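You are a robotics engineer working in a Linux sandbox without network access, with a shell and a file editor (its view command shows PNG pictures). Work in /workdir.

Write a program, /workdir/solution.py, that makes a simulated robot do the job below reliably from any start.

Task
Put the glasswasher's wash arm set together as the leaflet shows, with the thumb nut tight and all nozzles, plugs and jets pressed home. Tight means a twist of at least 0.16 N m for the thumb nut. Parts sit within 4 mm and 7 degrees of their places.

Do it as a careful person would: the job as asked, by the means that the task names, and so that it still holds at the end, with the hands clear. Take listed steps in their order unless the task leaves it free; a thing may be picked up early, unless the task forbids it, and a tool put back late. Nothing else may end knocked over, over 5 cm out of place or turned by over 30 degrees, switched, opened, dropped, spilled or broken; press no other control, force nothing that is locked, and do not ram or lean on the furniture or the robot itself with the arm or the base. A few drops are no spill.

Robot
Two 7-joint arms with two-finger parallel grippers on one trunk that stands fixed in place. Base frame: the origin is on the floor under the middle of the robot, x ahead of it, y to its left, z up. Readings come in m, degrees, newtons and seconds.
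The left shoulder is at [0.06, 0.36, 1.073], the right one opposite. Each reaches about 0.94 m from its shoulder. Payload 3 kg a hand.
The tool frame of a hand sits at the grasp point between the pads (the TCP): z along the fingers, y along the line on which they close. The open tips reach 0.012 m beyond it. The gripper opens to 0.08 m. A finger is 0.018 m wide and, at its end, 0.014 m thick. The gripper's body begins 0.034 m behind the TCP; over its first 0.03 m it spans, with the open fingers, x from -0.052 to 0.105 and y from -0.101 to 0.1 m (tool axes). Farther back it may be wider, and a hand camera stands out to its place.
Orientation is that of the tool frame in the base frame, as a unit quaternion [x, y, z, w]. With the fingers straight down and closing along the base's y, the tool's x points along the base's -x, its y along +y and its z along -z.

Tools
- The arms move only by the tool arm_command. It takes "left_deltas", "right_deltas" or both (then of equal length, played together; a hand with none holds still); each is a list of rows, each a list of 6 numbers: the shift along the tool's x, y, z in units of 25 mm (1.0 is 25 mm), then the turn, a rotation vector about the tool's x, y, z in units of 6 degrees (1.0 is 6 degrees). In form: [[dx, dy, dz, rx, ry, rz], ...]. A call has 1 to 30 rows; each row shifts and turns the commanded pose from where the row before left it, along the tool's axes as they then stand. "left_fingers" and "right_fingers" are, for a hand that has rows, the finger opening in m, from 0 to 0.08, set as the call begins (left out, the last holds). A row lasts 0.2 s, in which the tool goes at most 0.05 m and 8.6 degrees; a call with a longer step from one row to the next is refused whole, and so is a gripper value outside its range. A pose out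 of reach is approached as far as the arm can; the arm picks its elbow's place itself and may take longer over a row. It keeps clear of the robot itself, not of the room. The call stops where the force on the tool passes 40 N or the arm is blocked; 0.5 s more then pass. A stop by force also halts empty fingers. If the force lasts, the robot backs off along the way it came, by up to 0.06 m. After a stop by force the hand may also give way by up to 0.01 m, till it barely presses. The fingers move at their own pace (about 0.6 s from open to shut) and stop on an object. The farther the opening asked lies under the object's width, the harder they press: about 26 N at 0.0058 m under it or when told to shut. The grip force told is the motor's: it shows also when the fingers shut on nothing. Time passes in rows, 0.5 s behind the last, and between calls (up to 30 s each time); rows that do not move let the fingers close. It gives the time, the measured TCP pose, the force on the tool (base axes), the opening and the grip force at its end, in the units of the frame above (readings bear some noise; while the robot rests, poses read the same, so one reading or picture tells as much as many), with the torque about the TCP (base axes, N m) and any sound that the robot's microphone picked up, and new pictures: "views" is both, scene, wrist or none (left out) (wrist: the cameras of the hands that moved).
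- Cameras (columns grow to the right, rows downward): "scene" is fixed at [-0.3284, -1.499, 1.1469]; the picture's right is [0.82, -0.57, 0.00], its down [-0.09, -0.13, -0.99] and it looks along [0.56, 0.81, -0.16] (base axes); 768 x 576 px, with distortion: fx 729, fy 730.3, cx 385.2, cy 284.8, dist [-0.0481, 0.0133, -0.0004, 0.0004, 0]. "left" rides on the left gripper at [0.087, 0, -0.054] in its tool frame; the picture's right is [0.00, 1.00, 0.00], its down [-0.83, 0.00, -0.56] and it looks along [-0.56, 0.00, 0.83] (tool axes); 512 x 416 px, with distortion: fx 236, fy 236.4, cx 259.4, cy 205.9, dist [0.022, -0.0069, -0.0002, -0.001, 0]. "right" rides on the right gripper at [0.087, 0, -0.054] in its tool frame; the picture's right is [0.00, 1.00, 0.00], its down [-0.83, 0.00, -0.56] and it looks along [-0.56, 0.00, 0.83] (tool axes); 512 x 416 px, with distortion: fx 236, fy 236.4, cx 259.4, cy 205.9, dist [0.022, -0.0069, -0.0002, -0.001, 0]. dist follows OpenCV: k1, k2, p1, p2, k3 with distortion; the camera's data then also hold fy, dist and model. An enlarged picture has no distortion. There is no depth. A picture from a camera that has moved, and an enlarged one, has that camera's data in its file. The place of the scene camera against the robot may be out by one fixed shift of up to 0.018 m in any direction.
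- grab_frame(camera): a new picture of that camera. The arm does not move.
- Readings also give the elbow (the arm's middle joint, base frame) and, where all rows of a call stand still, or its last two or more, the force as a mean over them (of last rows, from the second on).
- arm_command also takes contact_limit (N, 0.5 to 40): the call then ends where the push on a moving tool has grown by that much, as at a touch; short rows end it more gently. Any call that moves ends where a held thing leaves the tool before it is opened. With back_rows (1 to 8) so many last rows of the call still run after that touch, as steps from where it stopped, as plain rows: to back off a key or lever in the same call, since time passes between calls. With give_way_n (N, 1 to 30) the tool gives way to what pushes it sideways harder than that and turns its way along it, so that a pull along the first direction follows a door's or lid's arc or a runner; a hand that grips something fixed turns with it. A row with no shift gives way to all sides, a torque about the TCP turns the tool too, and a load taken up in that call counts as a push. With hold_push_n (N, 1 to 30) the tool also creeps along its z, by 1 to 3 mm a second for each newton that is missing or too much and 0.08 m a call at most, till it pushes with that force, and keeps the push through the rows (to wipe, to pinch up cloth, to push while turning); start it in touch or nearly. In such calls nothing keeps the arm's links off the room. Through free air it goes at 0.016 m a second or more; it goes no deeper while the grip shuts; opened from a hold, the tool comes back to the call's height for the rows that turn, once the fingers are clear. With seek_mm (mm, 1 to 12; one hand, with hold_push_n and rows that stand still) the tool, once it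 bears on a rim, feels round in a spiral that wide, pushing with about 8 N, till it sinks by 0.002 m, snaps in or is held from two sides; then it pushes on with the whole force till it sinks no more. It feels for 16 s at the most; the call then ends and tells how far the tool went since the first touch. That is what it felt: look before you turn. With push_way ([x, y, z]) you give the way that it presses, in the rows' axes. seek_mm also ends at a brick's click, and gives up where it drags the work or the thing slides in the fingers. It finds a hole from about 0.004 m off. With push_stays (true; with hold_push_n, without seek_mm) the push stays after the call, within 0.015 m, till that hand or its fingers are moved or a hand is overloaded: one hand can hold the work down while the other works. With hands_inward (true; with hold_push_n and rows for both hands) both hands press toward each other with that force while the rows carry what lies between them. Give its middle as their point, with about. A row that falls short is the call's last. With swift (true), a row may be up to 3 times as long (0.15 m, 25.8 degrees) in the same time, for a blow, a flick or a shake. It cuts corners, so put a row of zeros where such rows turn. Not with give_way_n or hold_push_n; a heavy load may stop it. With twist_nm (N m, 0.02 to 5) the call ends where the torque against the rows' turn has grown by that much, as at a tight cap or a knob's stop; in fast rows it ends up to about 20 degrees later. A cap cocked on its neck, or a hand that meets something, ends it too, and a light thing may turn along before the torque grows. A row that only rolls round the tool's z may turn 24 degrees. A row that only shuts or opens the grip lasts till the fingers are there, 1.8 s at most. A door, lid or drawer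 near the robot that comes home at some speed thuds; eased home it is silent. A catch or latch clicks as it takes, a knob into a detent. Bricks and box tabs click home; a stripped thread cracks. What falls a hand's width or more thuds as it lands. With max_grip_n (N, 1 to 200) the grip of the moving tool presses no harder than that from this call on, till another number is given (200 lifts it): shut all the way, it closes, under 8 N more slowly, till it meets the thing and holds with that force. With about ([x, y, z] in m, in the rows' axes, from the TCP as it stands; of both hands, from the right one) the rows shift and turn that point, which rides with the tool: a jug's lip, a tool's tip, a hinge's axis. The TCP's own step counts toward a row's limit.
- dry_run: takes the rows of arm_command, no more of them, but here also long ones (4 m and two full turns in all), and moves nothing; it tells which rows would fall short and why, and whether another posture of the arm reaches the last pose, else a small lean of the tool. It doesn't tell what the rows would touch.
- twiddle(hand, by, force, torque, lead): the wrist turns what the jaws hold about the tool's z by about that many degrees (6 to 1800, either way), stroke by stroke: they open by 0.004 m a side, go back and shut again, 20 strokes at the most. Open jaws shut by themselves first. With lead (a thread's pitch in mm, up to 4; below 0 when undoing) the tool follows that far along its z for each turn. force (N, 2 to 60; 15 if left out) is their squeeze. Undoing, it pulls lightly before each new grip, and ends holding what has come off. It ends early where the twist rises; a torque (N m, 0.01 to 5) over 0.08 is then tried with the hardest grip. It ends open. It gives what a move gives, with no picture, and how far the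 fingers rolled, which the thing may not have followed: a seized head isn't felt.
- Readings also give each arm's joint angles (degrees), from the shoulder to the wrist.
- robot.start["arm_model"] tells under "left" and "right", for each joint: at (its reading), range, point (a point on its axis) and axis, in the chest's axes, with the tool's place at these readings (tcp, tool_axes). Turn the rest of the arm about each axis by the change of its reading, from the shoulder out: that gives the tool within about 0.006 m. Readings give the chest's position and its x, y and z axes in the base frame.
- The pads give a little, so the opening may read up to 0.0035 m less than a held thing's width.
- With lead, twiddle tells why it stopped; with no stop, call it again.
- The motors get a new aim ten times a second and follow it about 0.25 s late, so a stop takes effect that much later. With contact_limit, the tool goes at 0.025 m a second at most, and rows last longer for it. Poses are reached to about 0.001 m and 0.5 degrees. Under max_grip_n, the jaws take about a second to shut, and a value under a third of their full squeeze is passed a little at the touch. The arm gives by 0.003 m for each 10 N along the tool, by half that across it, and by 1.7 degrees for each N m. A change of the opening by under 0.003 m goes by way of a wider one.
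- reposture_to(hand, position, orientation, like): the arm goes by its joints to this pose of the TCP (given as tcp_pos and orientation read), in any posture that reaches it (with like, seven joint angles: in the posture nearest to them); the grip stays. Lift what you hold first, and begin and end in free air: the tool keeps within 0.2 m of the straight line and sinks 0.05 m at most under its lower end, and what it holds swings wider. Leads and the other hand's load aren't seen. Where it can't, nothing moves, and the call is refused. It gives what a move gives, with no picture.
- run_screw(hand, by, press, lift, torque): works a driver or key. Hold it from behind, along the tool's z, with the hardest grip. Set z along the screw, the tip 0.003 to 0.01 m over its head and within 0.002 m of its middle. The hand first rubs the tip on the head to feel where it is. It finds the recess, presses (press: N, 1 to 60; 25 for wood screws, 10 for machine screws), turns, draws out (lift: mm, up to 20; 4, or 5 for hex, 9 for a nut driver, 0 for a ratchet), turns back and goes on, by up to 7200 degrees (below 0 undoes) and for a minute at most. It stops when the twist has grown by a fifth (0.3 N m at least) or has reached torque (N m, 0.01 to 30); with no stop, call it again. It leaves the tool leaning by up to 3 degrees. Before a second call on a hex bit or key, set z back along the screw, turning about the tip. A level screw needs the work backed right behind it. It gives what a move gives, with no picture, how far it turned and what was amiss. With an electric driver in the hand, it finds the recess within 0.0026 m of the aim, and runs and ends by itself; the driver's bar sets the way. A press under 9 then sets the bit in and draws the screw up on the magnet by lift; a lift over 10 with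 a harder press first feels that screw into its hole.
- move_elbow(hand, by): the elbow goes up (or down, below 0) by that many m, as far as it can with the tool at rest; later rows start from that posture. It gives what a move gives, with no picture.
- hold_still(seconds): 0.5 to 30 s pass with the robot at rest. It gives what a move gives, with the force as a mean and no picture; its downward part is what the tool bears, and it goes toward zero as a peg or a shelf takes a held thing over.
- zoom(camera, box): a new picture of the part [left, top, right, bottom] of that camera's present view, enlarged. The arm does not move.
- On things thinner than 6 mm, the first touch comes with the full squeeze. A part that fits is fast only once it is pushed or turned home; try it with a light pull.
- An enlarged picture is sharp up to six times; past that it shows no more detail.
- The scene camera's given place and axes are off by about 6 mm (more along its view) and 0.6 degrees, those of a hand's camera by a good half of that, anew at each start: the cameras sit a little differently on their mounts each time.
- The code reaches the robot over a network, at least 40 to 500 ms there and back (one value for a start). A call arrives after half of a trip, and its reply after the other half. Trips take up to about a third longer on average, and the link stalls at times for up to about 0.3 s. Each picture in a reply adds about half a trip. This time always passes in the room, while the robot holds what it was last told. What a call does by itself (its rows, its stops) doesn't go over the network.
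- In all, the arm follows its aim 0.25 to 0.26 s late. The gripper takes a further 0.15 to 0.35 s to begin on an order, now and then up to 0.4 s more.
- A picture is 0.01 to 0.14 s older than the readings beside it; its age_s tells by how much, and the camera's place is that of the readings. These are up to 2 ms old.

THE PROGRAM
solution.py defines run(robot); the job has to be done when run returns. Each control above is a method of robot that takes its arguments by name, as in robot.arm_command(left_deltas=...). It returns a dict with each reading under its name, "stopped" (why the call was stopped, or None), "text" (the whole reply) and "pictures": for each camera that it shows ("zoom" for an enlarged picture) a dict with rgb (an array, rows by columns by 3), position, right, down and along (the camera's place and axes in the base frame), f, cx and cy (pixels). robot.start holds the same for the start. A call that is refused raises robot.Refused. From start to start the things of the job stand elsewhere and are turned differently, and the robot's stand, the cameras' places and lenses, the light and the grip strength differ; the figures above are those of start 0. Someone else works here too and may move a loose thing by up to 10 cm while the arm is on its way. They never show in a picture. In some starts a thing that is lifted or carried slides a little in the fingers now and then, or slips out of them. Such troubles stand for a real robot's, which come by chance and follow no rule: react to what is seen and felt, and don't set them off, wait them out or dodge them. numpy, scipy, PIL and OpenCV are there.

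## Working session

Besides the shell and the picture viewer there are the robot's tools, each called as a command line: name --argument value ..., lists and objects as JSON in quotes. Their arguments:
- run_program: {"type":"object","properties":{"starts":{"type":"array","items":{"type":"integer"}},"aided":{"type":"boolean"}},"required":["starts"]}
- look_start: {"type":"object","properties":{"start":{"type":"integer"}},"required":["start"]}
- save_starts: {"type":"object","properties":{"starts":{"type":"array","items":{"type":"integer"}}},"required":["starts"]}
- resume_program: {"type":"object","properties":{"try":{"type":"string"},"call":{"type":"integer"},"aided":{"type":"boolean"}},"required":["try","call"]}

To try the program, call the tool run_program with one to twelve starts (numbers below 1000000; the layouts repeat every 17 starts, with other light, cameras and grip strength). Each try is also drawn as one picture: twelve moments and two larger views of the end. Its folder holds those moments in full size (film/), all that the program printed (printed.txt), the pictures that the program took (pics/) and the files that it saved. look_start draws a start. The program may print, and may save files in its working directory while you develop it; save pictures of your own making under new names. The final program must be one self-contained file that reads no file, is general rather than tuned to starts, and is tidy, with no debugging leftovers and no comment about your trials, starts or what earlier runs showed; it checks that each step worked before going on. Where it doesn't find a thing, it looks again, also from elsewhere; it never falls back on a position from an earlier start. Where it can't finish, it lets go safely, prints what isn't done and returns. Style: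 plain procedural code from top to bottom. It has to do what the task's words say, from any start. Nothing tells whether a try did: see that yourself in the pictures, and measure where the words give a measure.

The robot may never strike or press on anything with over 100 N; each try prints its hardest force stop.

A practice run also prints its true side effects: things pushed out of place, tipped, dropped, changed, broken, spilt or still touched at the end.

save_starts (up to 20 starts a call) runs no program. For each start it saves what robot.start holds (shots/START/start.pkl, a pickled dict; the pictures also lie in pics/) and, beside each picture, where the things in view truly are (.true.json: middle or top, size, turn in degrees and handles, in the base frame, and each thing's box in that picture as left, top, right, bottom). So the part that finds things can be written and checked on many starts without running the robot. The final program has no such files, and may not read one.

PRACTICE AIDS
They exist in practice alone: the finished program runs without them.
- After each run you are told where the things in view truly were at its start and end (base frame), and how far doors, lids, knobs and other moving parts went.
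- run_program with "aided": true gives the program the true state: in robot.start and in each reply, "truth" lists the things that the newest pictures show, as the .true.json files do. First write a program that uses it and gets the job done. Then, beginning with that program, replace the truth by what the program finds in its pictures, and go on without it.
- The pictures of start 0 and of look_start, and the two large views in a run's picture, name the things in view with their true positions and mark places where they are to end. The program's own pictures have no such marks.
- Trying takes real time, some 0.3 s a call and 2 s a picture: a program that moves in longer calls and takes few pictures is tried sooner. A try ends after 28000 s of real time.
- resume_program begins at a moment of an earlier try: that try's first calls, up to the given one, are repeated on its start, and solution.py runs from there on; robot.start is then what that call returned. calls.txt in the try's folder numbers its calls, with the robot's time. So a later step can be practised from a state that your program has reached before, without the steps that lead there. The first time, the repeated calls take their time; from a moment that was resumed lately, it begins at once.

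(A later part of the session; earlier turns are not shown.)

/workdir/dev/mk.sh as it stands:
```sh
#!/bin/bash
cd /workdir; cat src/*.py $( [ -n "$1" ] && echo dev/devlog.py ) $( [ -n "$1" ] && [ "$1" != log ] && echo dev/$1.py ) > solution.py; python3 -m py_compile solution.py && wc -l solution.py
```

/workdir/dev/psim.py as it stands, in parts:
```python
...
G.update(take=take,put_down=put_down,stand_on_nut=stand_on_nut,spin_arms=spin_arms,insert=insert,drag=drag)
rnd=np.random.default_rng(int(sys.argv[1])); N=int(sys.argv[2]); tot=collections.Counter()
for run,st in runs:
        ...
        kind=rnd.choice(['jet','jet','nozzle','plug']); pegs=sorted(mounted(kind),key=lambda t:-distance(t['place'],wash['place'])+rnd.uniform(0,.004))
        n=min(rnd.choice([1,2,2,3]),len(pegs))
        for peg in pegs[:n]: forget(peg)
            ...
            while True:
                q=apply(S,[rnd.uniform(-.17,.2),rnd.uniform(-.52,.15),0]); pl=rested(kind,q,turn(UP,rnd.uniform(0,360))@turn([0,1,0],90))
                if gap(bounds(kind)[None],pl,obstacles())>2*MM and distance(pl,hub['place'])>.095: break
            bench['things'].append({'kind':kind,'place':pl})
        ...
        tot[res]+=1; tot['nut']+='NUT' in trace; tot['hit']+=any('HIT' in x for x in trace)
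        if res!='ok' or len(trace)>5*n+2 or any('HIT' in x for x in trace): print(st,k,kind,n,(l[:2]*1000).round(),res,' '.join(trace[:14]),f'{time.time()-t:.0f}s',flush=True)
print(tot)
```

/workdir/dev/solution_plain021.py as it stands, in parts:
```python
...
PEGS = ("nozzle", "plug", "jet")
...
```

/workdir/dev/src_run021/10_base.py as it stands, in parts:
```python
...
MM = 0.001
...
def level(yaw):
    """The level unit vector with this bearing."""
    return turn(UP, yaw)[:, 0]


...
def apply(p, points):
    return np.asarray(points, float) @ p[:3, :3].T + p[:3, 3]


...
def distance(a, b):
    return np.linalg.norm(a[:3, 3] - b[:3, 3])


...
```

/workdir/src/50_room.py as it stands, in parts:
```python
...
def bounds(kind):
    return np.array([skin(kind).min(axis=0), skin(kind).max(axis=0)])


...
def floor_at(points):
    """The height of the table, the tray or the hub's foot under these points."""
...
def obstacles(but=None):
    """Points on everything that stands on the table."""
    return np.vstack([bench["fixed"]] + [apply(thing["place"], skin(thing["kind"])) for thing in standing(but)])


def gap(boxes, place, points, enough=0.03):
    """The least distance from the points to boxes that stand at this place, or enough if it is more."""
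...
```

```bash
cd /workdir/dev; sed -i "s/,res,' '.join(trace\[:14\])/,res,[(apply(inverse(S),middle_of(t))[:2]*1000).round().tolist() for t in loose(kind)],S[:2,3].round(2),' '.join(trace[:14])/; s/if res!='ok' or len/if res!='ok' or 'NUT' in trace or len/" psim.py; (timeout 500 python3 psim.py 1 4 > /tmp/ps1.txt 2>&1 &) ; timeout 500 python3 psim.py 2 4 > /tmp/ps2.txt 2>&1; sleep 5; cat /tmp/ps1.txt /tmp/ps2.txt
```

```text
89 2 jet 1 [27. 41.] FAIL the jet cannot be gripped where it is [[133.0, 105.0]] [ 0.55 -0.1 ]  9s
89 3 jet 3 [61. 56.] FAIL the jet cannot be gripped where it is [[9.0, -280.0], [53.0, -91.0], [-5.0, -31.0]] [ 0.55 -0.1 ]  6s
94 3 jet 3 [45. 47.] FAIL the jet cannot be gripped where it is [[136.0, -326.0], [-37.0, -12.0], [182.0, -381.0]] [0.66 0.05]  9s
Counter({'ok': 65, 'FAIL the jet cannot be gripped where it is': 3, 'nut': 0, 'hit': 0})
78 3 nozzle 2 [-56.  67.] FAIL the nozzle cannot be gripped where it is [[-146.0, 36.0], [-165.0, 9.0]] [ 0.5 -0. ]  14s
80 3 jet 2 [ 24. -86.] FAIL the jet cannot be gripped where it is [[97.0, -150.0], [10.0, 118.0]] [ 0.51 -0.05]  10s
89 2 jet 2 [77. 49.] ok [] [ 0.55 -0.1 ] taker down takel in taker down takel NUT taker in 1s
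89 3 jet 2 [71. 52.] ok [] [ 0.55 -0.1 ] taker in taker down taker NUT taker in 1s
93 2 nozzle 3 [24. 57.] FAIL the nozzle cannot be gripped where it is [[136.0, 16.0], [-35.0, -60.0], [-17.0, -339.0]] [0.66 0.05]  6s
98 0 jet 1 [52. 51.] ok [] [0.55 0.05] taker down taker NUT takel in 0s
98 1 jet 3 [63. 84.] ok [] [0.55 0.05] taker in taker in taker down taker NUT takel in 1s
Counter({'ok': 65, 'nut': 4, 'FAIL the nozzle cannot be gripped where it is': 2, 'FAIL the jet cannot be gripped where it is': 1, 'hit': 0})
```

```bash
cd /workdir/dev; python3 - <<'EOF'
s=open('psim.py').read()
s=s.replace("n=min(rnd.choice([1,2,2,3]),len(pegs))","n=1")
s=s.replace("q=apply(S,[rnd.uniform(-.17,.2),rnd.uniform(-.52,.15),0]);","q=hub['place'][:3,3]+rnd.uniform(.035,.16)*level(rnd.uniform(0,360)); q[2]=floor_at(q);")
s=s.replace("if gap(bounds(kind)[None],pl,obstacles())>2*MM and distance(pl,hub['place'])>.095: break","r_=np.linalg.norm((q-hub['place'][:3,3])[:2])\n                if (gap(bounds(kind)[None],pl,obstacles())>0.5*MM and r_>.08) or .044<r_<.066: break")
s=s.replace("*(k>0))","*(k>2))").replace("print(st,k,kind,n,","print(st,k,kind,round(r_*1000),")
s=s.replace("rnd=np.random","if len(sys.argv)>3: exec(open('../src/70_plan.py').read().replace('(0, 20, -20) if behind','(0, 20, -20, -40) if behind'),G)\nrnd=np.random")
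open('psim2.py','w').write(s)
EOF
(timeout 560 python3 psim2.py 1 4 > /tmp/ps1.txt 2>&1 &) ; timeout 560 python3 psim2.py 1 4 x > /tmp/ps2.txt 2>&1; sleep 10; cat /tmp/ps1.txt; echo; cat /tmp/ps2.txt
```

```text
68 1 jet 96 [ 9. -3.] FAIL the jet cannot be gripped where it is [[104.0, -15.0]] [ 0.65 -0.05]  8s
68 2 plug 100 [ 9. -3.] FAIL the plug cannot be gripped where it is [[83.0, 63.0]] [ 0.65 -0.05]  12s
78 0 plug 56 [-51.  19.] ok [] [ 0.5 -0. ] spin50 drag drag drag taker down spin-50 taker in 47s
78 2 plug 44 [-51.  19.] FAIL the plug cannot be gripped where it is [[-53.0, 63.0]] [ 0.5 -0. ]  16s
79 1 jet 62 [-45.  14.] FAIL the jet cannot be gripped where it is [[-3.0, 59.0]] [0.5  0.05]  16s
80 0 plug 97 [ -6. -15.] ok [] [ 0.51 -0.05] spin80 drag drag spin25 taker down spin50 taker in 42s
80 2 nozzle 51 [ -6. -15.] FAIL the nozzle cannot be gripped where it is [[2.0, 36.0]] [ 0.51 -0.05]  18s
80 3 nozzle 103 [-71.  41.] FAIL the nozzle cannot be gripped where it is [[-56.0, -60.0]] [ 0.51 -0.05]  13s
83 0 plug 55 [-141.  -36.] ok [] [0.55 0.  ] spin-25 drag drag drag takel down taker in 55s

68 1 jet 96 [ 9. -3.] FAIL the jet cannot be gripped where it is [[104.0, -15.0]] [ 0.65 -0.05]  8s
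68 2 plug 100 [ 9. -3.] ok [] [ 0.65 -0.05] spin80 drag spin-25 takel down spin80 takel in 25s
78 0 plug 56 [-51.  19.] ok [] [ 0.5 -0. ] spin50 drag drag drag taker down spin-50 taker in 49s
78 2 plug 44 [-51.  19.] FAIL the plug cannot be gripped where it is [[-53.0, 63.0]] [ 0.5 -0. ]  17s
79 1 jet 62 [-45.  14.] FAIL the jet cannot be gripped where it is [[-3.0, 59.0]] [0.5  0.05]  17s
80 0 plug 97 [ -6. -15.] ok [] [ 0.51 -0.05] spin80 drag drag spin25 taker down spin50 taker in 44s
80 2 nozzle 51 [ -6. -15.] FAIL the nozzle cannot be gripped where it is [[2.0, 36.0]] [ 0.51 -0.05]  19s
83 0 plug 55 [-141.  -36.] ok [] [0.55 0.  ] spin-25 drag drag drag takel down taker in 57s
```

```bash
cd /workdir; cat > dev/perch.py <<'EOF'
_os=open_seats
def open_seats(kind,sideways):
    s=_os(kind,sideways)
    return [(4,b,p) for c,b,p in s if b['kind']=='nut'] if kind in PEGS and sideways else s
EOF
dev/mk.sh perch
```

```text
2607 solution.py
```

run_program --starts '[108,105,114,124,127,120]' --aided true

```text
start 108: the program ran to its end; ended at 1123 s after 588 calls; force stops 0; side effects: none; picture: runs/022_start108/film.png
truly, at the start (base frame, m): spindle hub middle [0.564, 0.064, 0.787], turned -67.0 degrees; intake strainer middle [0.603, 0.543, 0.75], turned -40.0 degrees; bearing ring middle [0.41, 0.137, 0.744], turned 9.0 degrees; bearing ring middle [0.671, 0.315, 0.748], turned 83.0 degrees; wash arm middle [0.474, 0.33, 0.765], turned 73.0 degrees; rinse arm middle [0.69, 0.358, 0.76], turned 15.0 degrees; thumb nut middle [0.597, 0.235, 0.758], turned 161.0 degrees; wash nozzle middle [0.652, -0.222, 0.756], turned 107.0 degrees; wash nozzle middle [0.393, 0.054, 0.752], turned 53.0 degrees; wash nozzle middle [0.659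, -0.156, 0.756], turned 102.0 degrees; wash nozzle middle [0.494, -0.151, 0.756], turned -164.0 degrees; wash nozzle middle [0.569, -0.344, 0.756], turned 81.0 degrees; wash nozzle middle [0.357, -0.244, 0.752], turned -68.0 degrees; flushing plug middle [0.424, -0.294, 0.755], turned -54.0 degrees; flushing plug middle [0.375, -0.15, 0.751], turned 72.0 degrees; rinse jet middle [0.517, -0.083, 0.751], turned -124.0 degrees
truly, at the end (base frame, m): spindle hub middle [0.564, 0.064, 0.787], turned -67.0 degrees; intake strainer middle [0.565, 0.065, 0.762], turned -100.0 degrees; bearing ring middle [0.564, 0.064, 0.778], turned 11.0 degrees; bearing ring middle [0.565, 0.064, 0.816], turned -6.0 degrees; wash arm middle [0.565, 0.064, 0.795], turned 135.0 degrees; rinse arm middle [0.565, 0.064, 0.805], turned -136.0 degrees; thumb nut middle [0.564, 0.064, 0.835], turned -122.0 degrees; wash nozzle middle [0.613, 0.015, 0.801], turned -179.0 degrees; wash nozzle middle [0.536, 0.093, 0.801], turned 98.0 degrees; wash nozzle middle [0.516, 0.113, 0.8], turned -167.0 degrees; wash nozzle middle [0.593, 0.036, 0.801], turned -103.0 degrees; wash nozzle middle [0.495, 0.134, 0.801], turned 157.0 degrees; wash nozzle middle [0.634, -0.005, 0.801], turned 7.0 degrees; flushing plug middle [0.473, 0.156, 0.8], turned 20.0 degrees; flushing plug middle [0.656, -0.028, 0.8], turned -151.0 degrees; rinse jet middle [0.523, 0.024, 0.815], turned -153.0 degrees
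The wash arm set is together.

start 105: the program ran to its end; ended at 1250 s after 627 calls; force stops 0; side effects: none; picture: runs/022_start105/film.png
truly, at the start (base frame, m): spindle hub middle [0.593, 0.063, 0.787], turned 15.0 degrees; intake strainer middle [0.705, 0.285, 0.754], turned -90.0 degrees; bearing ring middle [0.582, 0.322, 0.748], turned 147.0 degrees; bearing ring middle [0.457, 0.098, 0.744], turned 93.0 degrees; wash arm middle [0.517, 0.376, 0.767], turned -123.0 degrees; rinse arm middle [0.536, 0.2, 0.752], turned -4.0 degrees; thumb nut middle [0.444, -0.077, 0.754], turned -117.0 degrees; wash nozzle middle [0.75, -0.431, 0.752], turned -122.0 degrees; wash nozzle middle [0.678, -0.296, 0.756], turned -138.0 degrees; wash nozzle middle [0.459, -0.362, 0.756], turned -66.0 degrees; wash nozzle middle [0.539, -0.229, 0.756], turned 145.0 degrees; wash nozzle middle [0.616, -0.143, 0.756], turned 50.0 degrees; wash nozzle middle [0.512, -0.142, 0.756], turned 42.0 degrees; flushing plug middle [0.471, -0.235, 0.755], turned 135.0 degrees; flushing plug middle [0.466, -0.173, 0.755], turned 73.0 degrees; rinse jet middle [0.418, -0.411, 0.751], turned -2.0 degrees
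truly, at the end (base frame, m): spindle hub middle [0.592, 0.062, 0.787], turned 15.0 degrees; intake strainer middle [0.593, 0.063, 0.762], turned -58.0 degrees; bearing ring middle [0.593, 0.062, 0.816], turned 125.0 degrees; wash arm middle [0.593, 0.062, 0.795], turned 28.0 degrees; rinse arm middle [0.593, 0.062, 0.805], turned -62.0 degrees; thumb nut middle [0.592, 0.062, 0.835], turned -5.0 degrees; wash nozzle middle [0.679, 0.108, 0.8], turned -123.0 degrees; wash nozzle middle [0.532, 0.03, 0.801], turned -159.0 degrees; wash nozzle middle [0.506, 0.016, 0.801], turned -83.0 degrees; wash nozzle middle [0.654, 0.095, 0.8], turned 125.0 degrees; wash nozzle middle [0.557, 0.043, 0.801], turned 18.0 degrees; flushing plug middle [0.707, 0.123, 0.8], turned -121.0 degrees; flushing plug middle [0.478, 0.001, 0.8], turned 71.0 degrees; rinse jet middle [0.565, 0.114, 0.815], turned 85.0 degrees; rinse jet middle [0.542, 0.157, 0.815], turned 133.0 degrees; rinse jet middle [0.644, -0.033, 0.814], turned -24.0 degrees
The wash arm set is together.

start 114: the program ran to its end; ended at 1208 s after 587 calls; force stops 0; side effects: none; picture: runs/022_start114/film.png
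truly, at the start (base frame, m): spindle hub middle [0.499, -0.065, 0.787], turned -91.0 degrees; intake strainer middle [0.622, 0.22, 0.754], turned -104.0 degrees; bearing ring middle [0.352, -0.077, 0.744], turned -179.0 degrees; bearing ring middle [0.309, 0.147, 0.744], turned -79.0 degrees; wash arm middle [0.38, 0.285, 0.764], turned -71.0 degrees; rinse arm middle [0.469, 0.164, 0.759], turned 91.0 degrees; thumb nut middle [0.36, 0.053, 0.754], turned -109.0 degrees; wash nozzle middle [0.427, -0.399, 0.756], turned 100.0 degrees; wash nozzle middle [0.475, -0.394, 0.756], turned 136.0 degrees; wash nozzle middle [0.575, -0.205, 0.752], turned -152.0 degrees; wash nozzle middle [0.573, -0.317, 0.756], turned 96.0 degrees; wash nozzle middle [0.659, -0.467, 0.756], turned -70.0 degrees; wash nozzle middle [0.466, -0.548, 0.752], turned 162.0 degrees; flushing plug middle [0.376, -0.17, 0.751], turned 25.0 degrees; flushing plug middle [0.624, -0.153, 0.751], turned 92.0 degrees; rinse jet middle [0.458, -0.244, 0.755], turned -48.0 degrees
truly, at the end (base frame, m): spindle hub middle [0.508, -0.134, 0.787], turned -84.0 degrees; intake strainer middle [0.508, -0.134, 0.762], turned -67.0 degrees; bearing ring middle [0.508, -0.134, 0.778], turned -155.0 degrees; bearing ring middle [0.507, -0.134, 0.816], turned 95.0 degrees; wash arm middle [0.507, -0.134, 0.795], turned 48.0 degrees; rinse arm middle [0.507, -0.134, 0.805], turned -42.0 degrees; thumb nut middle [0.508, -0.134, 0.835], turned 127.0 degrees; wash nozzle middle [0.461, -0.185, 0.801], turned 103.0 degrees; wash nozzle middle [0.554, -0.083, 0.8], turned 137.0 degrees; wash nozzle middle [0.534, -0.104, 0.801], turned -47.0 degrees; wash nozzle middle [0.48, -0.164, 0.801], turned 128.0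 degrees; wash nozzle middle [0.441, -0.206, 0.801], turned -53.0 degrees; wash nozzle middle [0.573, -0.062, 0.801], turned -150.0 degrees; flushing plug middle [0.594, -0.038, 0.8], turned -93.0 degrees; flushing plug middle [0.42, -0.23, 0.8], turned 140.0 degrees; rinse jet middle [0.458, -0.244, 0.755], turned -48.0 degrees
Trouble: the hub is not where it was.
Trouble: the jet cannot be gripped where it is.
Trouble: the jet cannot be gripped where it is.
Trouble: the jet cannot be gripped where it is.
dev cap reached

start 124: the program ran to its end; ended at 1230 s after 606 calls; force stops 0; side effects: none; picture: runs/022_start124/film.png
truly, at the start (base frame, m): spindle hub middle [0.555, -0.066, 0.787], turned -6.0 degrees; intake strainer middle [0.637, 0.089, 0.75], turned -69.0 degrees; bearing ring middle [0.431, 0.248, 0.748], turned 12.0 degrees; bearing ring middle [0.5, 0.242, 0.748], turned 159.0 degrees; wash arm middle [0.6, 0.427, 0.763], turned -159.0 degrees; rinse arm middle [0.685, 0.24, 0.76], turned -12.0 degrees; thumb nut middle [0.4, -0.013, 0.754], turned -41.0 degrees; wash nozzle middle [0.363, -0.529, 0.752], turned 32.0 degrees; wash nozzle middle [0.607, -0.2, 0.752], turned -99.0 degrees; wash nozzle middle [0.454, -0.311, 0.756], turned 60.0 degrees; wash nozzle middle [0.482, -0.514, 0.752], turned -2.0 degrees; wash nozzle middle [0.682, -0.012, 0.752], turned -146.0 degrees; wash nozzle middle [0.389, -0.19, 0.747], turned -174.0 degrees; flushing plug middle [0.492, -0.398, 0.755], turned -155.0 degrees; flushing plug middle [0.349, -0.215, 0.751], turned -155.0 degrees; rinse jet middle [0.7, -0.18, 0.751], turned 104.0 degrees
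truly, at the end (base frame, m): spindle hub middle [0.555, -0.066, 0.787], turned -6.0 degrees; intake strainer middle [0.556, -0.065, 0.762], turned -116.0 degrees; bearing ring middle [0.555, -0.066, 0.816], turned -175.0 degrees; bearing ring middle [0.555, -0.065, 0.778], turned 126.0 degrees; wash arm middle [0.555, -0.066, 0.795], turned 55.0 degrees; rinse arm middle [0.555, -0.066, 0.805], turned 145.0 degrees; thumb nut middle [0.555, -0.066, 0.835], turned 71.0 degrees; wash nozzle middle [0.499, -0.146, 0.801], turned 72.0 degrees; wash nozzle middle [0.532, -0.099, 0.801], turned -119.0 degrees; wash nozzle middle [0.594, -0.009, 0.801], turned 69.0 degrees; wash nozzle middle [0.515, -0.123, 0.801], turned -22.0 degrees; wash nozzle middle [0.578, -0.033, 0.8], turned -90.0 degrees; wash nozzle middle [0.611, 0.015, 0.801], turned -1.0 degrees; flushing plug middle [0.48, -0.173, 0.8], turned -177.0 degrees; flushing plug middle [0.629, 0.04, 0.8], turned -142.0 degrees; rinse jet middle [0.467, -0.003, 0.815], turned 151.0 degrees
The wash arm set is together.

start 127: the program ran to its end; ended at 1534 s after 975 calls; force stops 0; side effects: none; picture: runs/022_start127/film.png
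truly, at the start (base frame, m): spindle hub middle [0.641, 0.053, 0.787], turned -89.0 degrees; intake strainer middle [0.716, 0.191, 0.75], turned 147.0 degrees; bearing ring middle [0.517, -0.025, 0.744], turned 40.0 degrees; bearing ring middle [0.692, 0.333, 0.748], turned 54.0 degrees; wash arm middle [0.629, 0.511, 0.763], turned -170.0 degrees; rinse arm middle [0.627, 0.279, 0.758], turned 90.0 degrees; thumb nut middle [0.489, 0.174, 0.754], turned 177.0 degrees; wash nozzle middle [0.51, -0.078, 0.752], turned 83.0 degrees; wash nozzle middle [0.503, -0.422, 0.747], turned -179.0 degrees; wash nozzle middle [0.744, -0.061, 0.752], turned 65.0 degrees; wash nozzle middle [0.456, -0.221, 0.752], turned -63.0 degrees; wash nozzle middle [0.689, -0.291, 0.756], turned 148.0 degrees; wash nozzle middle [0.516, -0.295, 0.756], turned -80.0 degrees; flushing plug middle [0.527, -0.133, 0.755], turned 33.0 degrees; flushing plug middle [0.784, -0.226, 0.755], turned -147.0 degrees; rinse jet middle [0.733, -0.094, 0.746], turned -178.0 degrees
truly, at the end (base frame, m): spindle hub middle [0.64, 0.053, 0.787], turned -89.0 degrees; intake strainer middle [0.64, 0.053, 0.762], turned -32.0 degrees; bearing ring middle [0.64, 0.053, 0.778], turned 55.0 degrees; bearing ring middle [0.641, 0.053, 0.816], turned -111.0 degrees; wash arm middle [0.641, 0.052, 0.795], turned -125.0 degrees; rinse arm middle [0.641, 0.052, 0.805], turned -32.0 degrees; thumb nut middle [0.64, 0.053, 0.835], turned -106.0 degrees; wash nozzle middle [0.618, 0.019, 0.801], turned -148.0 degrees; wash nozzle middle [0.585, -0.028, 0.801], turned 84.0 degrees; wash nozzle middle [0.663, 0.085, 0.801], turned -90.0 degrees; wash nozzle middle [0.68, 0.109, 0.801], turned 112.0 degrees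; wash nozzle middle [0.601, -0.004, 0.801], turned -39.0 degrees; wash nozzle middle [0.697, 0.133, 0.801], turned 94.0 degrees; flushing plug middle [0.715, 0.159, 0.8], turned -165.0 degrees; flushing plug middle [0.567, -0.054, 0.801], turned 27.0 degrees; rinse jet middle [0.732, -0.005, 0.814], turned -51.0 degrees
Trouble: the jet is not where it was.
Trouble: no loose jet is to be seen.
Trouble: the hub is not where it was.
Trouble: no loose jet is to be seen.
Trouble: no loose jet is to be seen.
dev cap reached

start 120: the program ran to its end; ended at 1070 s after 569 calls; force stops 0; side effects: none; picture: runs/022_start120/film.png
truly, at the start (base frame, m): spindle hub middle [0.571, 0.126, 0.787], turned -45.0 degrees; intake strainer middle [0.422, 0.349, 0.754], turned 0.0 degrees; bearing ring middle [0.426, 0.206, 0.744], turned 8.0 degrees; bearing ring middle [0.364, 0.24, 0.744], turned 158.0 degrees; wash arm middle [0.555, 0.49, 0.765], turned 0.0 degrees; rinse arm middle [0.555, 0.417, 0.759], turned 0.0 degrees; thumb nut middle [0.575, 0.284, 0.758], turned 28.0 degrees; wash nozzle middle [0.564, -0.301, 0.756], turned -144.0 degrees; wash nozzle middle [0.582, -0.226, 0.756], turned 17.0 degrees; wash nozzle middle [0.504, -0.234, 0.756], turned 38.0 degrees; wash nozzle middle [0.589, -0.018, 0.752], turned 22.0 degrees; wash nozzle middle [0.513, -0.169, 0.756], turned 83.0 degrees; wash nozzle middle [0.664, -0.312, 0.756], turned 61.0 degrees; flushing plug middle [0.773, -0.166, 0.751], turned -158.0 degrees; flushing plug middle [0.615, -0.318, 0.755], turned 56.0 degrees; rinse jet middle [0.366, 0.187, 0.751], turned -138.0 degrees
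truly, at the end (base frame, m): spindle hub middle [0.571, 0.126, 0.787], turned -44.0 degrees; intake strainer middle [0.57, 0.126, 0.762], turned -45.0 degrees; bearing ring middle [0.571, 0.126, 0.778], turned 6.0 degrees; bearing ring middle [0.571, 0.126, 0.816], turned 77.0 degrees; wash arm middle [0.572, 0.126, 0.795], turned -52.0 degrees; rinse arm middle [0.572, 0.126, 0.805], turned -142.0 degrees; thumb nut middle [0.571, 0.126, 0.835], turned 156.0 degrees; wash nozzle middle [0.632, 0.049, 0.801], turned -64.0 degrees; wash nozzle middle [0.614, 0.072, 0.801], turned 86.0 degrees; wash nozzle middle [0.529, 0.18, 0.8], turned 121.0 degrees; wash nozzle middle [0.596, 0.094, 0.801], turned 74.0 degrees; wash nozzle middle [0.547, 0.158, 0.801], turned 121.0 degrees; wash nozzle middle [0.511, 0.203, 0.801], turned 145.0 degrees; flushing plug middle [0.652, 0.024, 0.8], turned -123.0 degrees; flushing plug middle [0.491, 0.228, 0.799], turned 139.0 degrees; rinse jet middle [0.526, 0.091, 0.815], turned 171.0 degrees
The wash arm set is together.
```

```bash
cd /workdir; grep -n TROUBLE runs/022_start*/log.txt; grep -n "> stand_on_nut" runs/022_start*/log.txt | cut -c1-150; cat dev/lv.sh
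```

```text
runs/022_start114/log.txt:219:   !! TROUBLE measure_hub the hub is not where it was
runs/022_start114/log.txt:881: !! TROUBLE add_part the jet cannot be gripped where it is
runs/022_start114/log.txt:928: !! TROUBLE add_part the jet cannot be gripped where it is
runs/022_start114/log.txt:974: !! TROUBLE add_part the jet cannot be gripped where it is
runs/022_start114/log.txt:1023: !! TROUBLE add_part the jet cannot be gripped where it is
runs/022_start127/log.txt:1113:   !! TROUBLE examine_peg the jet is not where it was
runs/022_start127/log.txt:1234: !! TROUBLE add_part no loose jet is to be seen
runs/022_start127/log.txt:1343:  !! TROUBLE measure_hub the hub is not where it was
runs/022_start127/log.txt:1468: !! TROUBLE add_part no loose jet is to be seen
runs/022_start127/log.txt:1589: !! TROUBLE add_part no loose jet is to be seen
runs/022_start127/log.txt:1710: !! TROUBLE add_part no loose jet is to be seen
runs/022_start105/log.txt:1030: > stand_on_nut right P[592.5, 61.1, 849.2]z[0.0, 0.0, 1.0]y0.0
runs/022_start105/log.txt:1167: > stand_on_nut right P[592.5, 61.1, 849.2]z[0.0, 0.0, 1.0]y0.0
runs/022_start108/log.txt:909: > stand_on_nut right P[566.1, 63.1, 849.3]z[0.0, 0.0, 1.0]y-15.0
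runs/022_start120/log.txt:678: > stand_on_nut right P[573.3, 124.9, 849.3]z[0.0, 0.0, 1.0]y0.0
runs/022_start124/log.txt:549: > stand_on_nut left P[555.1, -65.2, 849.1]z[0.0, 0.0, 1.0]y0.0
runs/022_start124/log.txt:1040: > stand_on_nut left P[555.1, -65.2, 849.1]z[0.0, 0.0, 1.0]y15.0
runs/022_start127/log.txt:511: > stand_on_nut right P[640.5, 55.3, 849.1]z[0.0, 0.0, 1.0]y-15.0
runs/022_start127/log.txt:950: > stand_on_nut right P[640.5, 55.3, 849.1]z[0.0, 0.0, 1.0]y0.0
#!/bin/bash
# lv.sh RUN START from to : compact log lines
sed -n "$3,$4p" /workdir/runs/$1_start$2/log.txt | sed -E 's/stops so far.*//; s/stopped in row ([0-9]+) \([a-z]+ hand\): the force on the tool changed.*/TOUCH\1/; s/stopped in row ([0-9]+) \([a-z]+ hand\): the force on the tool passed.*/FORCE\1/; s/ T\[[^]]*\]//; s/push_way=\([^)]*\)//; s/contact_limit/cl/; s/ t=[0-9.]+ //; s/, /,/g; s/-0\.0([],])/0\1/g' | ( [ -n "$5" ] && cat || sed -E 's/ q\[[^]]*\]//' ) | cut -c1-190
```

```bash
cd /workdir; dev/lv.sh 022 127 925 1150 | cut -c1-170 | grep -v "^ *fit examine_peg"
```

```text
  #492 n=21 | r p[655.3,-225.0,797.5] F[0.4,-1.8,-0.4] w11.1 g42.9 
  #493 n=5 cl=6 | r p[654.9,-225.3,767.6] F[0.4,0.1,-0.8] w11.1 g43.0 
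  #494 n=11 cl=2.5 | r p[655.7,-225.3,758.7] F[0.6,0.5,-0.2] w11.1 g43.2 TOUCH10
  > let_go right
   #495 n=2 fingers=0.0201 | r p[655.7,-225.3,758.7] F[0.4,0.0,-0.5] w20.2 g0.1 
   #496 n=13 cl=6 | r p[655.9,-224.6,819.4] F[-0.2,0.5,-0.2] w20.2 g0.1 
 < best_spin ((4.5467,right,P[663.9,-230.3,760.2]z[-0.619,0.342,-0.707]y151.0),0) 0.0s
 > take right <jet [644.6,-219.6,750.3]> P[663.9,-230.3,760.2]z[-0.619,0.342,-0.707]y151.0
  #497 n=9 fingers=0.0211 | r p[663.0,-229.9,815.7] F[0.3,-0.2,-0.1] w21.3 g0.1 
  > examine <jet [644.6,-219.6,750.3]> (v118)
   fit examine_turned jet v[118] s=0.84 d[0.3,0.3,0.0] r[0,0,-0.2] err[0.9,0.1,0.2]
   fit examine_turned jet v[118] s=0.43 d[2.4,-1.6,0] r[0,0.0,0] err[4.0,-2.0,5.7]
   fit examine_turned jet v[118] s=0.50 d[2.8,-0.3,0] r[0.0,0,0] err[4.9,-0.8,5.7]
   fit examine_turned jet v[118] s=0.84 d[0.4,1.1,0.0] r[0,0,-5.0] err[0.9,0.1,0.2]
   fit examine_turned jet v[118] s=0.82 d[-0.9,-1.2,0.0] r[0.0,0,6.7] err[0.9,0.1,0.2]
   fit examine_turned jet v[118] s=0.40 d[-0.2,-0.8,0] r[0,0.0,-2.4] err[0.5,-1.7,0.2]
   fit examine_turned jet v[118] s=0.85 d[0,0,0.2] r[-0.5,-0.9,0] err[0.9,0.1,0.6]
  < examine True 0.4s
  #499 n=2 | r p[663.1,-228.8,790.7] F[0.1,-0.4,-0.1] w21.3 g0.0 
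  #500 n=2 | r p[663.8,-230.9,784.3] F[-0.6,0.0,0.1] w21.3 g0.1 
  #501 n=6 cl=5 | r p[665.1,-229.6,760.2] F[0.8,-0.4,0.0] w21.3 g0.0 
  #502 n=1 fingers=0.0 | r p[665.1,-229.5,760.3] F[-0.3,0.0,0.1] w11.0 g43.0 
  fit close_on jet v[119] s=0.82 d[-0.3,0,0.1] r[-0.7,-1.3,0.5] err[1.2,0.1,0.6]
  #504 n=4 | r p[664.3,-229.0,793.6] F[-0.1,0.1,-1.2] w11.0 g43.6 
 < best_spin ((4.1709,<nut [640.5,55.3,821.1]>,P[640.5,55.3,849.1]z[0.0,0.0,1.0]y0.0),0) 0.0s
 > stand_on_nut right P[640.5,55.3,849.1]z[0.0,0.0,1.0]y0.0
  #505 n=14 | r p[631.8,55.6,907.5] F[0.3,-0.2,-0.3] w11.0 g42.9 
  fit look_with_load jet v[120] s=0.84 d[0.0,0,0] r[0,0,0] err[-0.9,0.0,0.3]
  #507 n=4 cl=6 | r p[633.2,54.5,881.0] F[0.1,0.2,0.8] w11.0 g42.7 
  #508 n=12 cl=2.5 | r p[631.9,55.4,872.9] F[-0.1,0.3,0.0] w11.0 g42.8 TOUCH11
  > let_go right
   #509 n=2 fingers=0.02 | r p[631.9,55.4,872.9] F[0.7,-0.8,0.5] w20.0 g0.1 
   #510 n=14 cl=6 | r p[631.2,55.5,932.9] F[0.1,-0.2,0.2] w20.0 g0.1 
 < best_spin ((0.6145,right,P[640.7,55.9,874.7]z[-0.054,-0.201,-0.978]y-105.0),0) 0.2s
 > take right <jet [640.5,55.3,849.1]> P[640.7,55.9,874.7]z[-0.054,-0.201,-0.978]y-105.0
  #511 n=13 fingers=0.021 | r p[640.9,55.2,930.3] F[-0.8,0.0,-0.8] w20.8 g0.1 
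  > examine <jet [640.5,55.3,849.1]> (v121)
   fit examine_turned jet v[121] s=0.73 d[0.7,0.2,0.0] r[0.0,0,0] err[0.3,0.6,0.6]
   fit examine_turned jet v[121] s=0.77 d[-0.1,0.1,0.5] r[1.1,0.1,0] err[0.2,0.4,1.1]
  < examine True 0.2s
  #513 n=2 | r p[641.2,56.0,906.0] F[0.3,0.9,0.7] w20.8 g0.1 
  #514 n=2 | r p[641.3,55.9,899.6] F[0.4,0.0,-0.4] w20.8 g0.0 
  #515 n=6 cl=5 | r p[640.6,55.4,874.0] F[-0.5,0.5,0.7] w20.8 g0.0 
  #516 n=1 fingers=0.0 | r p[640.6,55.4,873.9] F[0.3,0.7,0.4] w11.0 g42.4 
  fit close_on jet v[122] s=0.77 d[0.3,0.4,0.1] r[0.6,-0.3,0.0] err[-0.5,0.1,-0.3]
  #518 n=7 | r p[641.3,55.4,943.8] F[0.6,-0.4,0.0] w11.0 g43.2 
 < best_spin ((1.2906,<rinse arm [640.5,55.3,798.2]>,P[534.9,32.9,803.2]z[0,0,1.0]y117.0),0) 0.0s
 > insert right <rinse arm [640.5,55.3,798.2]> P[534.9,32.9,803.2]z[0,0,1.0]y117.0
  #519 n=16 | r p[535.8,33.6,870.5] F[0.4,0.0,-0.4] w10.9 g42.8 
  fit look_with_load jet v[123] s=0.91 d[0.0,0.0,0] r[0,0.0,0.0] err[-0.4,-1.2,0.4]
  fit follow_arm rinse arm v[123] s=0.87 d[-0.7,-0.3,0.0] r[-0.1,0.4,0.6] err[-0.1,2.1,0.2]
  #521 n=2 | r p[536.1,31.3,851.7] F[0.1,-0.8,0.0] w10.9 g43.2 
  #522 n=2 | r p[536.1,31.1,844.8] F[1.0,-0.1,0.9] w10.9 g42.8 
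  #523 n=2 | r p[535.3,31.7,841.1] F[1.0,0.1,-0.5] w10.9 g42.5 
  > peg_over_hole right <rinse arm [640.5,55.3,798.2]> P[639.8,55.1,798.2]z[0.007,0.001,1.0]y-167.4 [0.108,0,0.014]
   fit look_with_load jet v[124] s=0.83 d[0,0.0,0.0] r[0.0,0,0] err[-0.6,-1.5,-0.2]
   fit peg_over_hole rinse arm v[124] s=0.88 d[0.0,-0.1,0.0] r[0,0.2,0.0] err[-0.1,1.9,0.2]
  < peg_over_hole (P[639.9,54.9,798.2]z[0.01,0.001,1.0]y-167.4,[0.0005,0.0008,0.0031]) 0.2s
  > dip_in right P[534.6,31.4,804.3]z[0,0,1.0]y117.6 [-0.1053,-0.0235,0.0] 1
   #525 n=5 | r p[533.5,31.8,841.4] F[0.4,-0.2,0.2] w10.9 g43.0 
   #526 n=22 cl=3 | r p[532.5,30.6,833.1] F[-0.5,0.0,0.5] w10.9 g43.1 TOUCH20
   #527 n=9 hold_push_n=4  | r p[532.7,31.9,827.5] F[1.0,0.4,1.9] w10.9 g43.1 
  > went_in right <rinse arm [640.5,55.3,798.2]> P[639.9,54.9,798.2]z[-0.053,-0.012,0.999]y-167.4 [0.108,0,0.014]
   > peg_over_hole right <rinse arm [640.5,55.3,798.2]> P[639.9,54.9,798.2]z[-0.053,-0.012,0.999]y-167.4 [0.108,0,0.014]
    fit look_with_load jet v[125] s=0.79 d[0.1,0.0,-0.1] r[0,0.1,0.0] err[-0.5,-0.7,0.0]
    fit look_with_load jet v[125] s=0.88 d[0.6,0.1,1.5] r[-0.4,2.0,0.0] err[0.4,-0.5,1.6]
    fit peg_over_hole rinse arm v[125] s=0.80 d[-0.5,-0.2,0.0] r[0,0.2,0.2] err[-1.0,1.6,-0.8]
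   < peg_over_hole (P[639.4,54.7,798.2]z[-0.048,-0.011,0.999]y-167.2,[-0.0009,-0.0006,-0.0043]) 0.2s
   > press_in right
    #529 n=9 hold_push_n=12  | r p[533.0,32.1,819.2] F[-1.2,0.3,11.4] w10.9 g43.0  heard: snap
    #530 n=9 hold_push_n=2  | r p[532.9,31.6,821.2] F[0.5,-0.1,0.5] w10.9 g42.6 
   < press_in 0.0083 0.0s
  < went_in True 0.2s
  > let_go right 0.05 0.006
   #531 n=2 fingers=0.0169 | r p[532.2,31.5,820.8] F[0.1,0.0,0.7] w17.0 g0.0 
   #532 n=12 cl=6 | r p[532.5,31.5,870.7] F[0.0,-0.3,-0.7] w17.0 g0.0 
> add_part jet 4
 < best_spin ((10.8914,right,P[936.3,-303.4,770.2]z[0.588,0,-0.809]y-0.0),0) 0.9s
 > take right <jet [938.1,-303.4,740.2]> P[936.3,-303.4,770.2]z[0.588,0,-0.809]y-0.0
  #533 n=17 fingers=0.0211 | r p[935.6,-302.1,823.5] F[-0.6,-0.3,0.3] w21.0 g0.1 
  > examine <jet [938.1,-303.4,740.2]> (v126)
   fit examine_turned jet v[126] s=0.73 d[-1.1,-1.0,0] r[0,0.0,0] err?
   fit examine_turned jet v[126] s=0.73 d[0.0,0.0,0] r[0,0.0,0] err?
   fit examine_turned jet v[126] s=0.58 d[0.0,-0.1,0.0] r[0,0,0] err?
   fit examine_turned jet v[126] s=0.45 d[3.1,-0.2,0] r[0.0,0.0,-1.8] err?
   fit examine_turned jet v[126] s=0.48 d[-1.5,0.8,0.0] r[0,0,-2.3] err?
   fit examine_turned jet v[126] s=0.37 d[2.1,2.3,0] r[0.0,0.0,-2.3] err?
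   fit examine_turned jet v[126] s=0.77 d[-0.2,-0.1,-0.1] r[-0.4,0.6,0] err?
  < examine True 0.4s
  #535 n=2 | r p[935.3,-304.0,799.3] F[0.1,-0.1,-0.4] w21.0 g0.0 
  #536 n=2 | r p[935.4,-303.8,794.1] F[0.0,0.9,-0.2] w21.0 g0.1 
  #537 n=5 cl=5 | r p[935.3,-304.1,770.4] F[-1.0,0.4,-0.8] w21.0 g0.1 
  #538 n=1 fingers=0.0 | r p[935.2,-304.3,770.2] F[0.2,0.1,0.3] w10.9 g43.2 
  fit close_on jet v[127] s=0.75 d[-0.3,0,0.2] r[0.2,0.5,0.0] err?
  #540 n=4 | r p[935.3,-304.5,804.5] F[-0.9,0.9,0.0] w10.9 g43.2 
 < best_spin ((0.4187,<rinse arm [640.5,55.3,798.2]>,P[745.8,79.3,803.2]z[0,0,1.0]y-2.2),0) 0.0s
 > insert right <rinse arm [640.5,55.3,798.2]> P[745.8,79.3,803.2]z[0,0,1.0]y-2.2
  #541 n=16 | r p[744.5,82.4,874.5] F[-1.2,0.1,0.8] w10.9 g42.4 
  fit look_with_load jet v[128] s=0.61 d[0,0.0,0] r[0,0,0.0] err?
  fit look_with_load jet v[128] s=0.73 d[-0.1,0.0,-2.3] r[-0.2,-1.9,-0.1] err?
  fit follow_arm rinse arm v[128] s=0.69 d[-0.7,-0.4,0] r[0.1,0.0,-3.4] err[-1.1,2.0,0.2]
  #543 n=2 | r p[746.1,73.4,859.6] F[0.4,-0.5,0.6] w10.9 g42.9 
  #544 n=2 | r p[746.6,73.1,851.5] F[0.3,0.2,0.7] w10.9 g43.5 
  #545 n=2 | r p[746.3,72.2,847.4] F[-0.2,0.0,-0.3] w10.9 g43.0 
  > peg_over_hole right <rinse arm [640.5,55.3,798.2]> P[639.9,55.0,798.2]z[0.001,-0.001,1.0]y-170.5 [-0.108,0.0,0.014]
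   fit look_with_load jet v[129] s=0.63 d[0,0.0,0.0] r[0,-0.1,0] err?
   fit peg_over_hole rinse arm v[129] s=0.64 d[0.2,-0.3,0] r[0.2,-0.2,0.2] err[-1.0,1.6,0.2]
  < peg_over_hole (P[640.0,54.6,798.2]z[-0.003,-0.004,1.0]y-170.3,[0.0,0.0014,0.0028]) 0.2s
  > dip_in right P[746.5,72.7,803.5]z[0,0,1.0]y-5.3 [0.1064,0.0181,0.0] 1
   #547 n=5 | r p[749.2,73.1,846.2] F[0.0,0.1,-0.3] w10.9 g43.2 
   #548 n=23 cl=3 | r p[747.3,73.5,838.3] F[-0.7,0.2,1.2] w10.9 g42.8 
   #549 n=8 cl=3 | r p[747.6,73.2,836.6] F[-0.9,0.2,2.4] w10.9 g43.1 TOUCH5
   #550 n=9 hold_push_n=4  | r p[747.6,73.4,835.5] F[0.1,-0.6,3.0] w10.9 g42.7 
  > went_in right <rinse arm [640.5,55.3,798.2]> P[640.0,54.6,798.2]z[0.053,0.009,0.999]y-170.3 [-0.108,0.0,0.014]
   > peg_over_hole right <rinse arm [640.5,55.3,798.2]> P[640.0,54.6,798.2]z[0.053,0.009,0.999]y-170.3 [-0.108,0.0,0.014]
    fit look_with_load jet v[130] s=0.63 d[0,0,0.0] r[0,-0.1,0.0] err?
    fit peg_over_hole rinse arm v[130] s=0.76 d[-0.9,-0.3,0.0] r[0.4,-0.2,2.5] err[-0.5,1.4,-0.8]
   < peg_over_hole (P[639.1,54.4,798.2]z[0.05,0.005,0.999]y-167.8,[-0.001,0.0053,-0.0032]) 0.2s
  < went_in False 0.2s
  #552 n=3 cl=8 | r p[748.3,72.7,845.4] F[-0.1,-1.2,-0.1] w10.9 g43.5 
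  #553 n=5 | r p[747.1,71.8,861.9] F[-0.8,0.6,-0.1] w10.9 g42.8 
  fit look_with_load jet v[131] s=0.70 d[0.1,0,0] r[0.0,0.0,0.0] err?
  fit follow_arm rinse arm v[131] s=0.69 d[-1.7,-0.7,0] r[0.2,-0.2,0.1] err[-1.2,1.6,0.2]
  #555 n=2 | r p[743.8,76.3,858.0] F[0.7,-0.9,-0.4] w10.9 g42.9 
  #556 n=2 | r p[743.8,77.5,852.4] F[0.2,-0.1,-0.6] w10.9 g42.8 
  #557 n=2 | r p[743.8,77.5,848.3] F[-0.2,1.1,-0.4] w10.9 g43.0 
  > peg_over_hole right <rinse arm [640.5,55.3,798.2]> P[638.8,54.6,798.2]z[-0.004,-0.003,1.0]y-167.7 [-0.108,0.0,0.014]
   fit look_with_load jet v[132] s=0.61 d[-0.1,0.0,0.0] r[0,-0.1,0] err?
   fit look_with_load jet v[132] s=0.83 d[-0.4,0.1,-5.5] r[0.2,-3.5,0.2] err?
   fit peg_over_hole rinse arm v[132] s=0.71 d[-0.2,-0.1,0] r[0.0,0,0.2] err[-1.4,1.5,0.2]
  < peg_over_hole (P[638.6,54.5,798.2]z[-0.005,-0.003,1.0]y-167.5,[0.0005,0.0012,-0.0021]) 0.2s
  > dip_in right P[744.0,77.8,803.8]z[0,0,1.0]y-2.5 [0.1054,0.0233,0.0] -1
   #559 n=3 | r p[744.1,77.1,852.9] F[-0.8,-0.1,-0.7] w10.9 g43.0 
   #560 n=29 cl=3 | r p[748.6,78.3,842.9] F[0.5,-1.1,-0.8] w10.9 g43.0 
   #561 n=8 cl=3 | r p[749.6,79.1,836.8] F[0.2,-0.3,1.7] w10.9 g43.3 TOUCH8
   #562 n=9 hold_push_n=4  | r p[749.5,79.4,835.7] F[0.6,-0.3,3.4] w10.9 g43.2 
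  > went_in right <rinse arm [640.5,55.3,798.2]> P[638.6,54.5,798.2]z[0.053,0.012,0.999]y-167.5 [-0.108,0.0,0.014]
   > peg_over_hole right <rinse arm [640.5,55.3,798.2]> P[638.6,54.5,798.2]z[0.053,0.012,0.999]y-167.5 [-0.108,0.0,0.014]
    fit look_with_load jet v[133] s=0.65 d[0,0.0,0.0] r[0,-0.1,0.0] err?
    fit look_with_load jet v[133] s=0.65 d[0.4,0,0.0] r[-0.1,-1.2,0] err?
    fit peg_over_hole rinse arm v[133] s=0.82 d[0.4,-0.3,0] r[0.1,0.3,0.2] err[-0.7,1.3,-0.9]
   < peg_over_hole (P[638.9,54.3,798.1]z[0.057,0.011,0.998]y-167.3,[-0.0008,0.0001,-0.0074]) 0.3s
   > press_in right
    #564 n=9 hold_push_n=12  | r p[749.7,80.4,833.3] F[0.7,0.0,10.7] w10.9 g42.9 
    #565 n=9 hold_push_n=17  | r p[750.7,80.5,831.7] F[0.6,-0.1,16.6] w10.9 g43.0 
    #566 n=9 hold_push_n=2  | r p[749.8,79.4,835.1] F[0.8,-0.1,2.7] w10.9 g43.0 
   < press_in 0.004 0.0s
   > peg_over_hole right <rinse arm [640.5,55.3,798.2]> P[638.9,54.3,798.1]z[0.057,0.011,0.998]y-167.3 [-0.108,0.0,0.014]
    fit look_with_load jet v[134] s=0.64 d[0,0.0,0.0] r[0,-0.1,0.0] err?
    fit look_with_load jet v[134] s=0.74 d[-1.1,0.1,2.6] r[0.1,4.7,-0.1] err?
    fit peg_over_hole rinse arm v[134] s=0.86 d[0.1,-0.4,0] r[0.2,-0.2,0.1] err[-0.6,1.0,-0.9]
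   < peg_over_hole (P[639.0,53.9,798.1]z[0.054,0.007,0.999]y-167.2,[-0.001,-0.0001,-0.0083]) 0.2s
  < went_in True 0.5s
  > let_go right 0.05 0.006
   #568 n=2 fingers=0.0169 | r p[749.2,78.8,834.2] F[0.3,-0.4,0.5] w16.9 g0.1 
   #569 n=12 cl=6 | r p[749.7,78.7,884.4] F[0.1,0.2,0.1] w16.9 g0.1 
 > press_home <jet [745.8,79.3,803.2]>
  < best_spin ((0.0012,P[745.8,79.3,841.7]z[0.0,0.0,-1.0]y120.0,left),0) 0.0s
  #570 n=24 | r p[326.8,-469.6,1070.0] F[-0.4,0.6,-0.1] w16.9 g0.0 
  #571 n=16 fingers=0.0 | l p[744.2,84.2,885.6] F[-0.1,-0.1,-0.6] w0.0 g29.8 
  > examine_peg left <jet [745.8,79.3,803.2]>
   fit follow_arm rinse arm v[135] s=0.92 d[-1.0,-0.7,0.0] r[0.1,0.1,-0.1] err[-0.5,1.7,0.2]
   !! TROUBLE examine_peg the jet is not where it was
> withdraw
 #573 n=6 cl=12 | l p[745.2,83.0,935.3] F[-0.7,0.3,-0.1] w0.0 g30.4 
> survey
 #574 n=10 | l p[638.6,307.9,1152.7] F[-0.1,0.4,0.0] w0.0 g30.4 
 #575 n=11 | r p[643.9,-303.7,1151.7] F[0.2,0.1,-0.5] w16.9 g0.1 
 #580 n=8 | l p[621.4,53.4,1151.4] F[0.4,-0.1,-1.1] w0.0 g29.9 
 #585 n=8 | l p[641.6,307.5,1151.2] F[-0.7,0.2,-0.4] w0.0 g29.6 
 #590 n=8 | r p[623.1,-47.9,1152.2] F[-0.3,0.4,0.3] w16.9 g0.1 
 #595 n=8 | r p[644.6,-304.3,1153.3] F[-0.1,0.1,-1.0] w16.9 g0.1 
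 > follow_tray v136
  fit follow_tray other v[136] s=0.92 d[-0.2,1.4,0.0] r[0.0,0.0,-0.1] 
  fit follow_tray other v[136] s=0.93 d[-0.8,-0.1,0.0] r[0.0,0.0,0] 
 < follow_tray P[651.9,354.3,740.2]z[0,0,1.0]y0.1 0.2s
 > follow_tray v138
  fit follow_tray other v[138] s=0.92 d[-0.4,-0.7,0.0] r[0.0,0.0,0.0] 
  fit follow_tray other v[138] s=0.90 d[-0.8,-0.4,0.0] r[0.0,0.0,-0.1] 
 < follow_tray P[654.8,-254.6,740.2]z[0.0,0,1.0]y0.1 0.2s
 < recognise None 2.0s
    <hub [640.5,55.3,740.2]> [0.0,0,1.0] 
    <nozzle [648.9,16.2,788.2]> [0,0,1.0] on
    <nozzle [655.0,-12.1,788.2]> [0,0,1.0] on
    <nozzle [632.1,94.4,788.2]> [0,0,1.0] on
    <nozzle [661.1,-40.5,788.2]> [0,0,1.0] on
    <nozzle [619.9,151.1,788.2]> [0,0,1.0] on
    <nozzle [626.0,122.8,788.2]> [0,0,1.0] on
    <plug [667.9,-71.7,788.2]> [0,0,1.0] on
    <plug [613.2,182.4,788.2]> [0,0,1.0] on
    <jet [583.8,43.1,803.2]> [0,0,1.0] on
    <jet [697.2,67.5,803.2]> [0,0,1.0] on
    <jet [534.9,32.6,803.2]> [0,0,1.0] on
    <nut [640.5,55.3,821.1]> [0.0,0,1.0] on
    <strainer [640.5,55.3,752.2]> [0.0,0,1.0] on
    <ring [640.5,55.3,774.2]> [0.0,0,1.0] on
    <wash arm [640.5,55.3,782.2]> [0,0,1.0] on
    <rinse arm [640.5,55.3,798.2]> [0,0,1.0] on
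    <ring [640.5,55.3,812.2]> [0.0,0,1.0] on
 #596 n=4 | r p[673.4,-214.8,1153.1] F[0.1,-0.6,0.0] w16.9 g0.0 
```

```bash
cd /workdir/dev; python3 rec.py 022 127 127-135 3 0.9; cd ..; dev/lv.sh 022 127 1085 1113 | cut -c1-120 | sort -t= -k2 -r | head -5
```

```text
   fit follow_arm rinse arm v[135] s=0.92 d[-1.0,-0.7,0.0] r[0.1,0.1,-0.1] err[-0.5,1.7,0.2]
   fit examine_peg jet v[135] s=0.60 d[0.4,2.5,-0.3] r[1.4,2.1,0.1] err?
   fit examine_peg jet v[135] s=0.55 d[1.1,3.9,-0.6] r[-7.5,4.4,-10.6] err?
   fit examine_peg jet v[135] s=0.43 d[-2.1,-3.2,0.4] r[4.0,2.6,-0.6] err?
   fit examine_peg jet v[135] s=0.42 d[-3.1,-0.4,-0.1] r[-0.1,-4.8,0.7] err?
```

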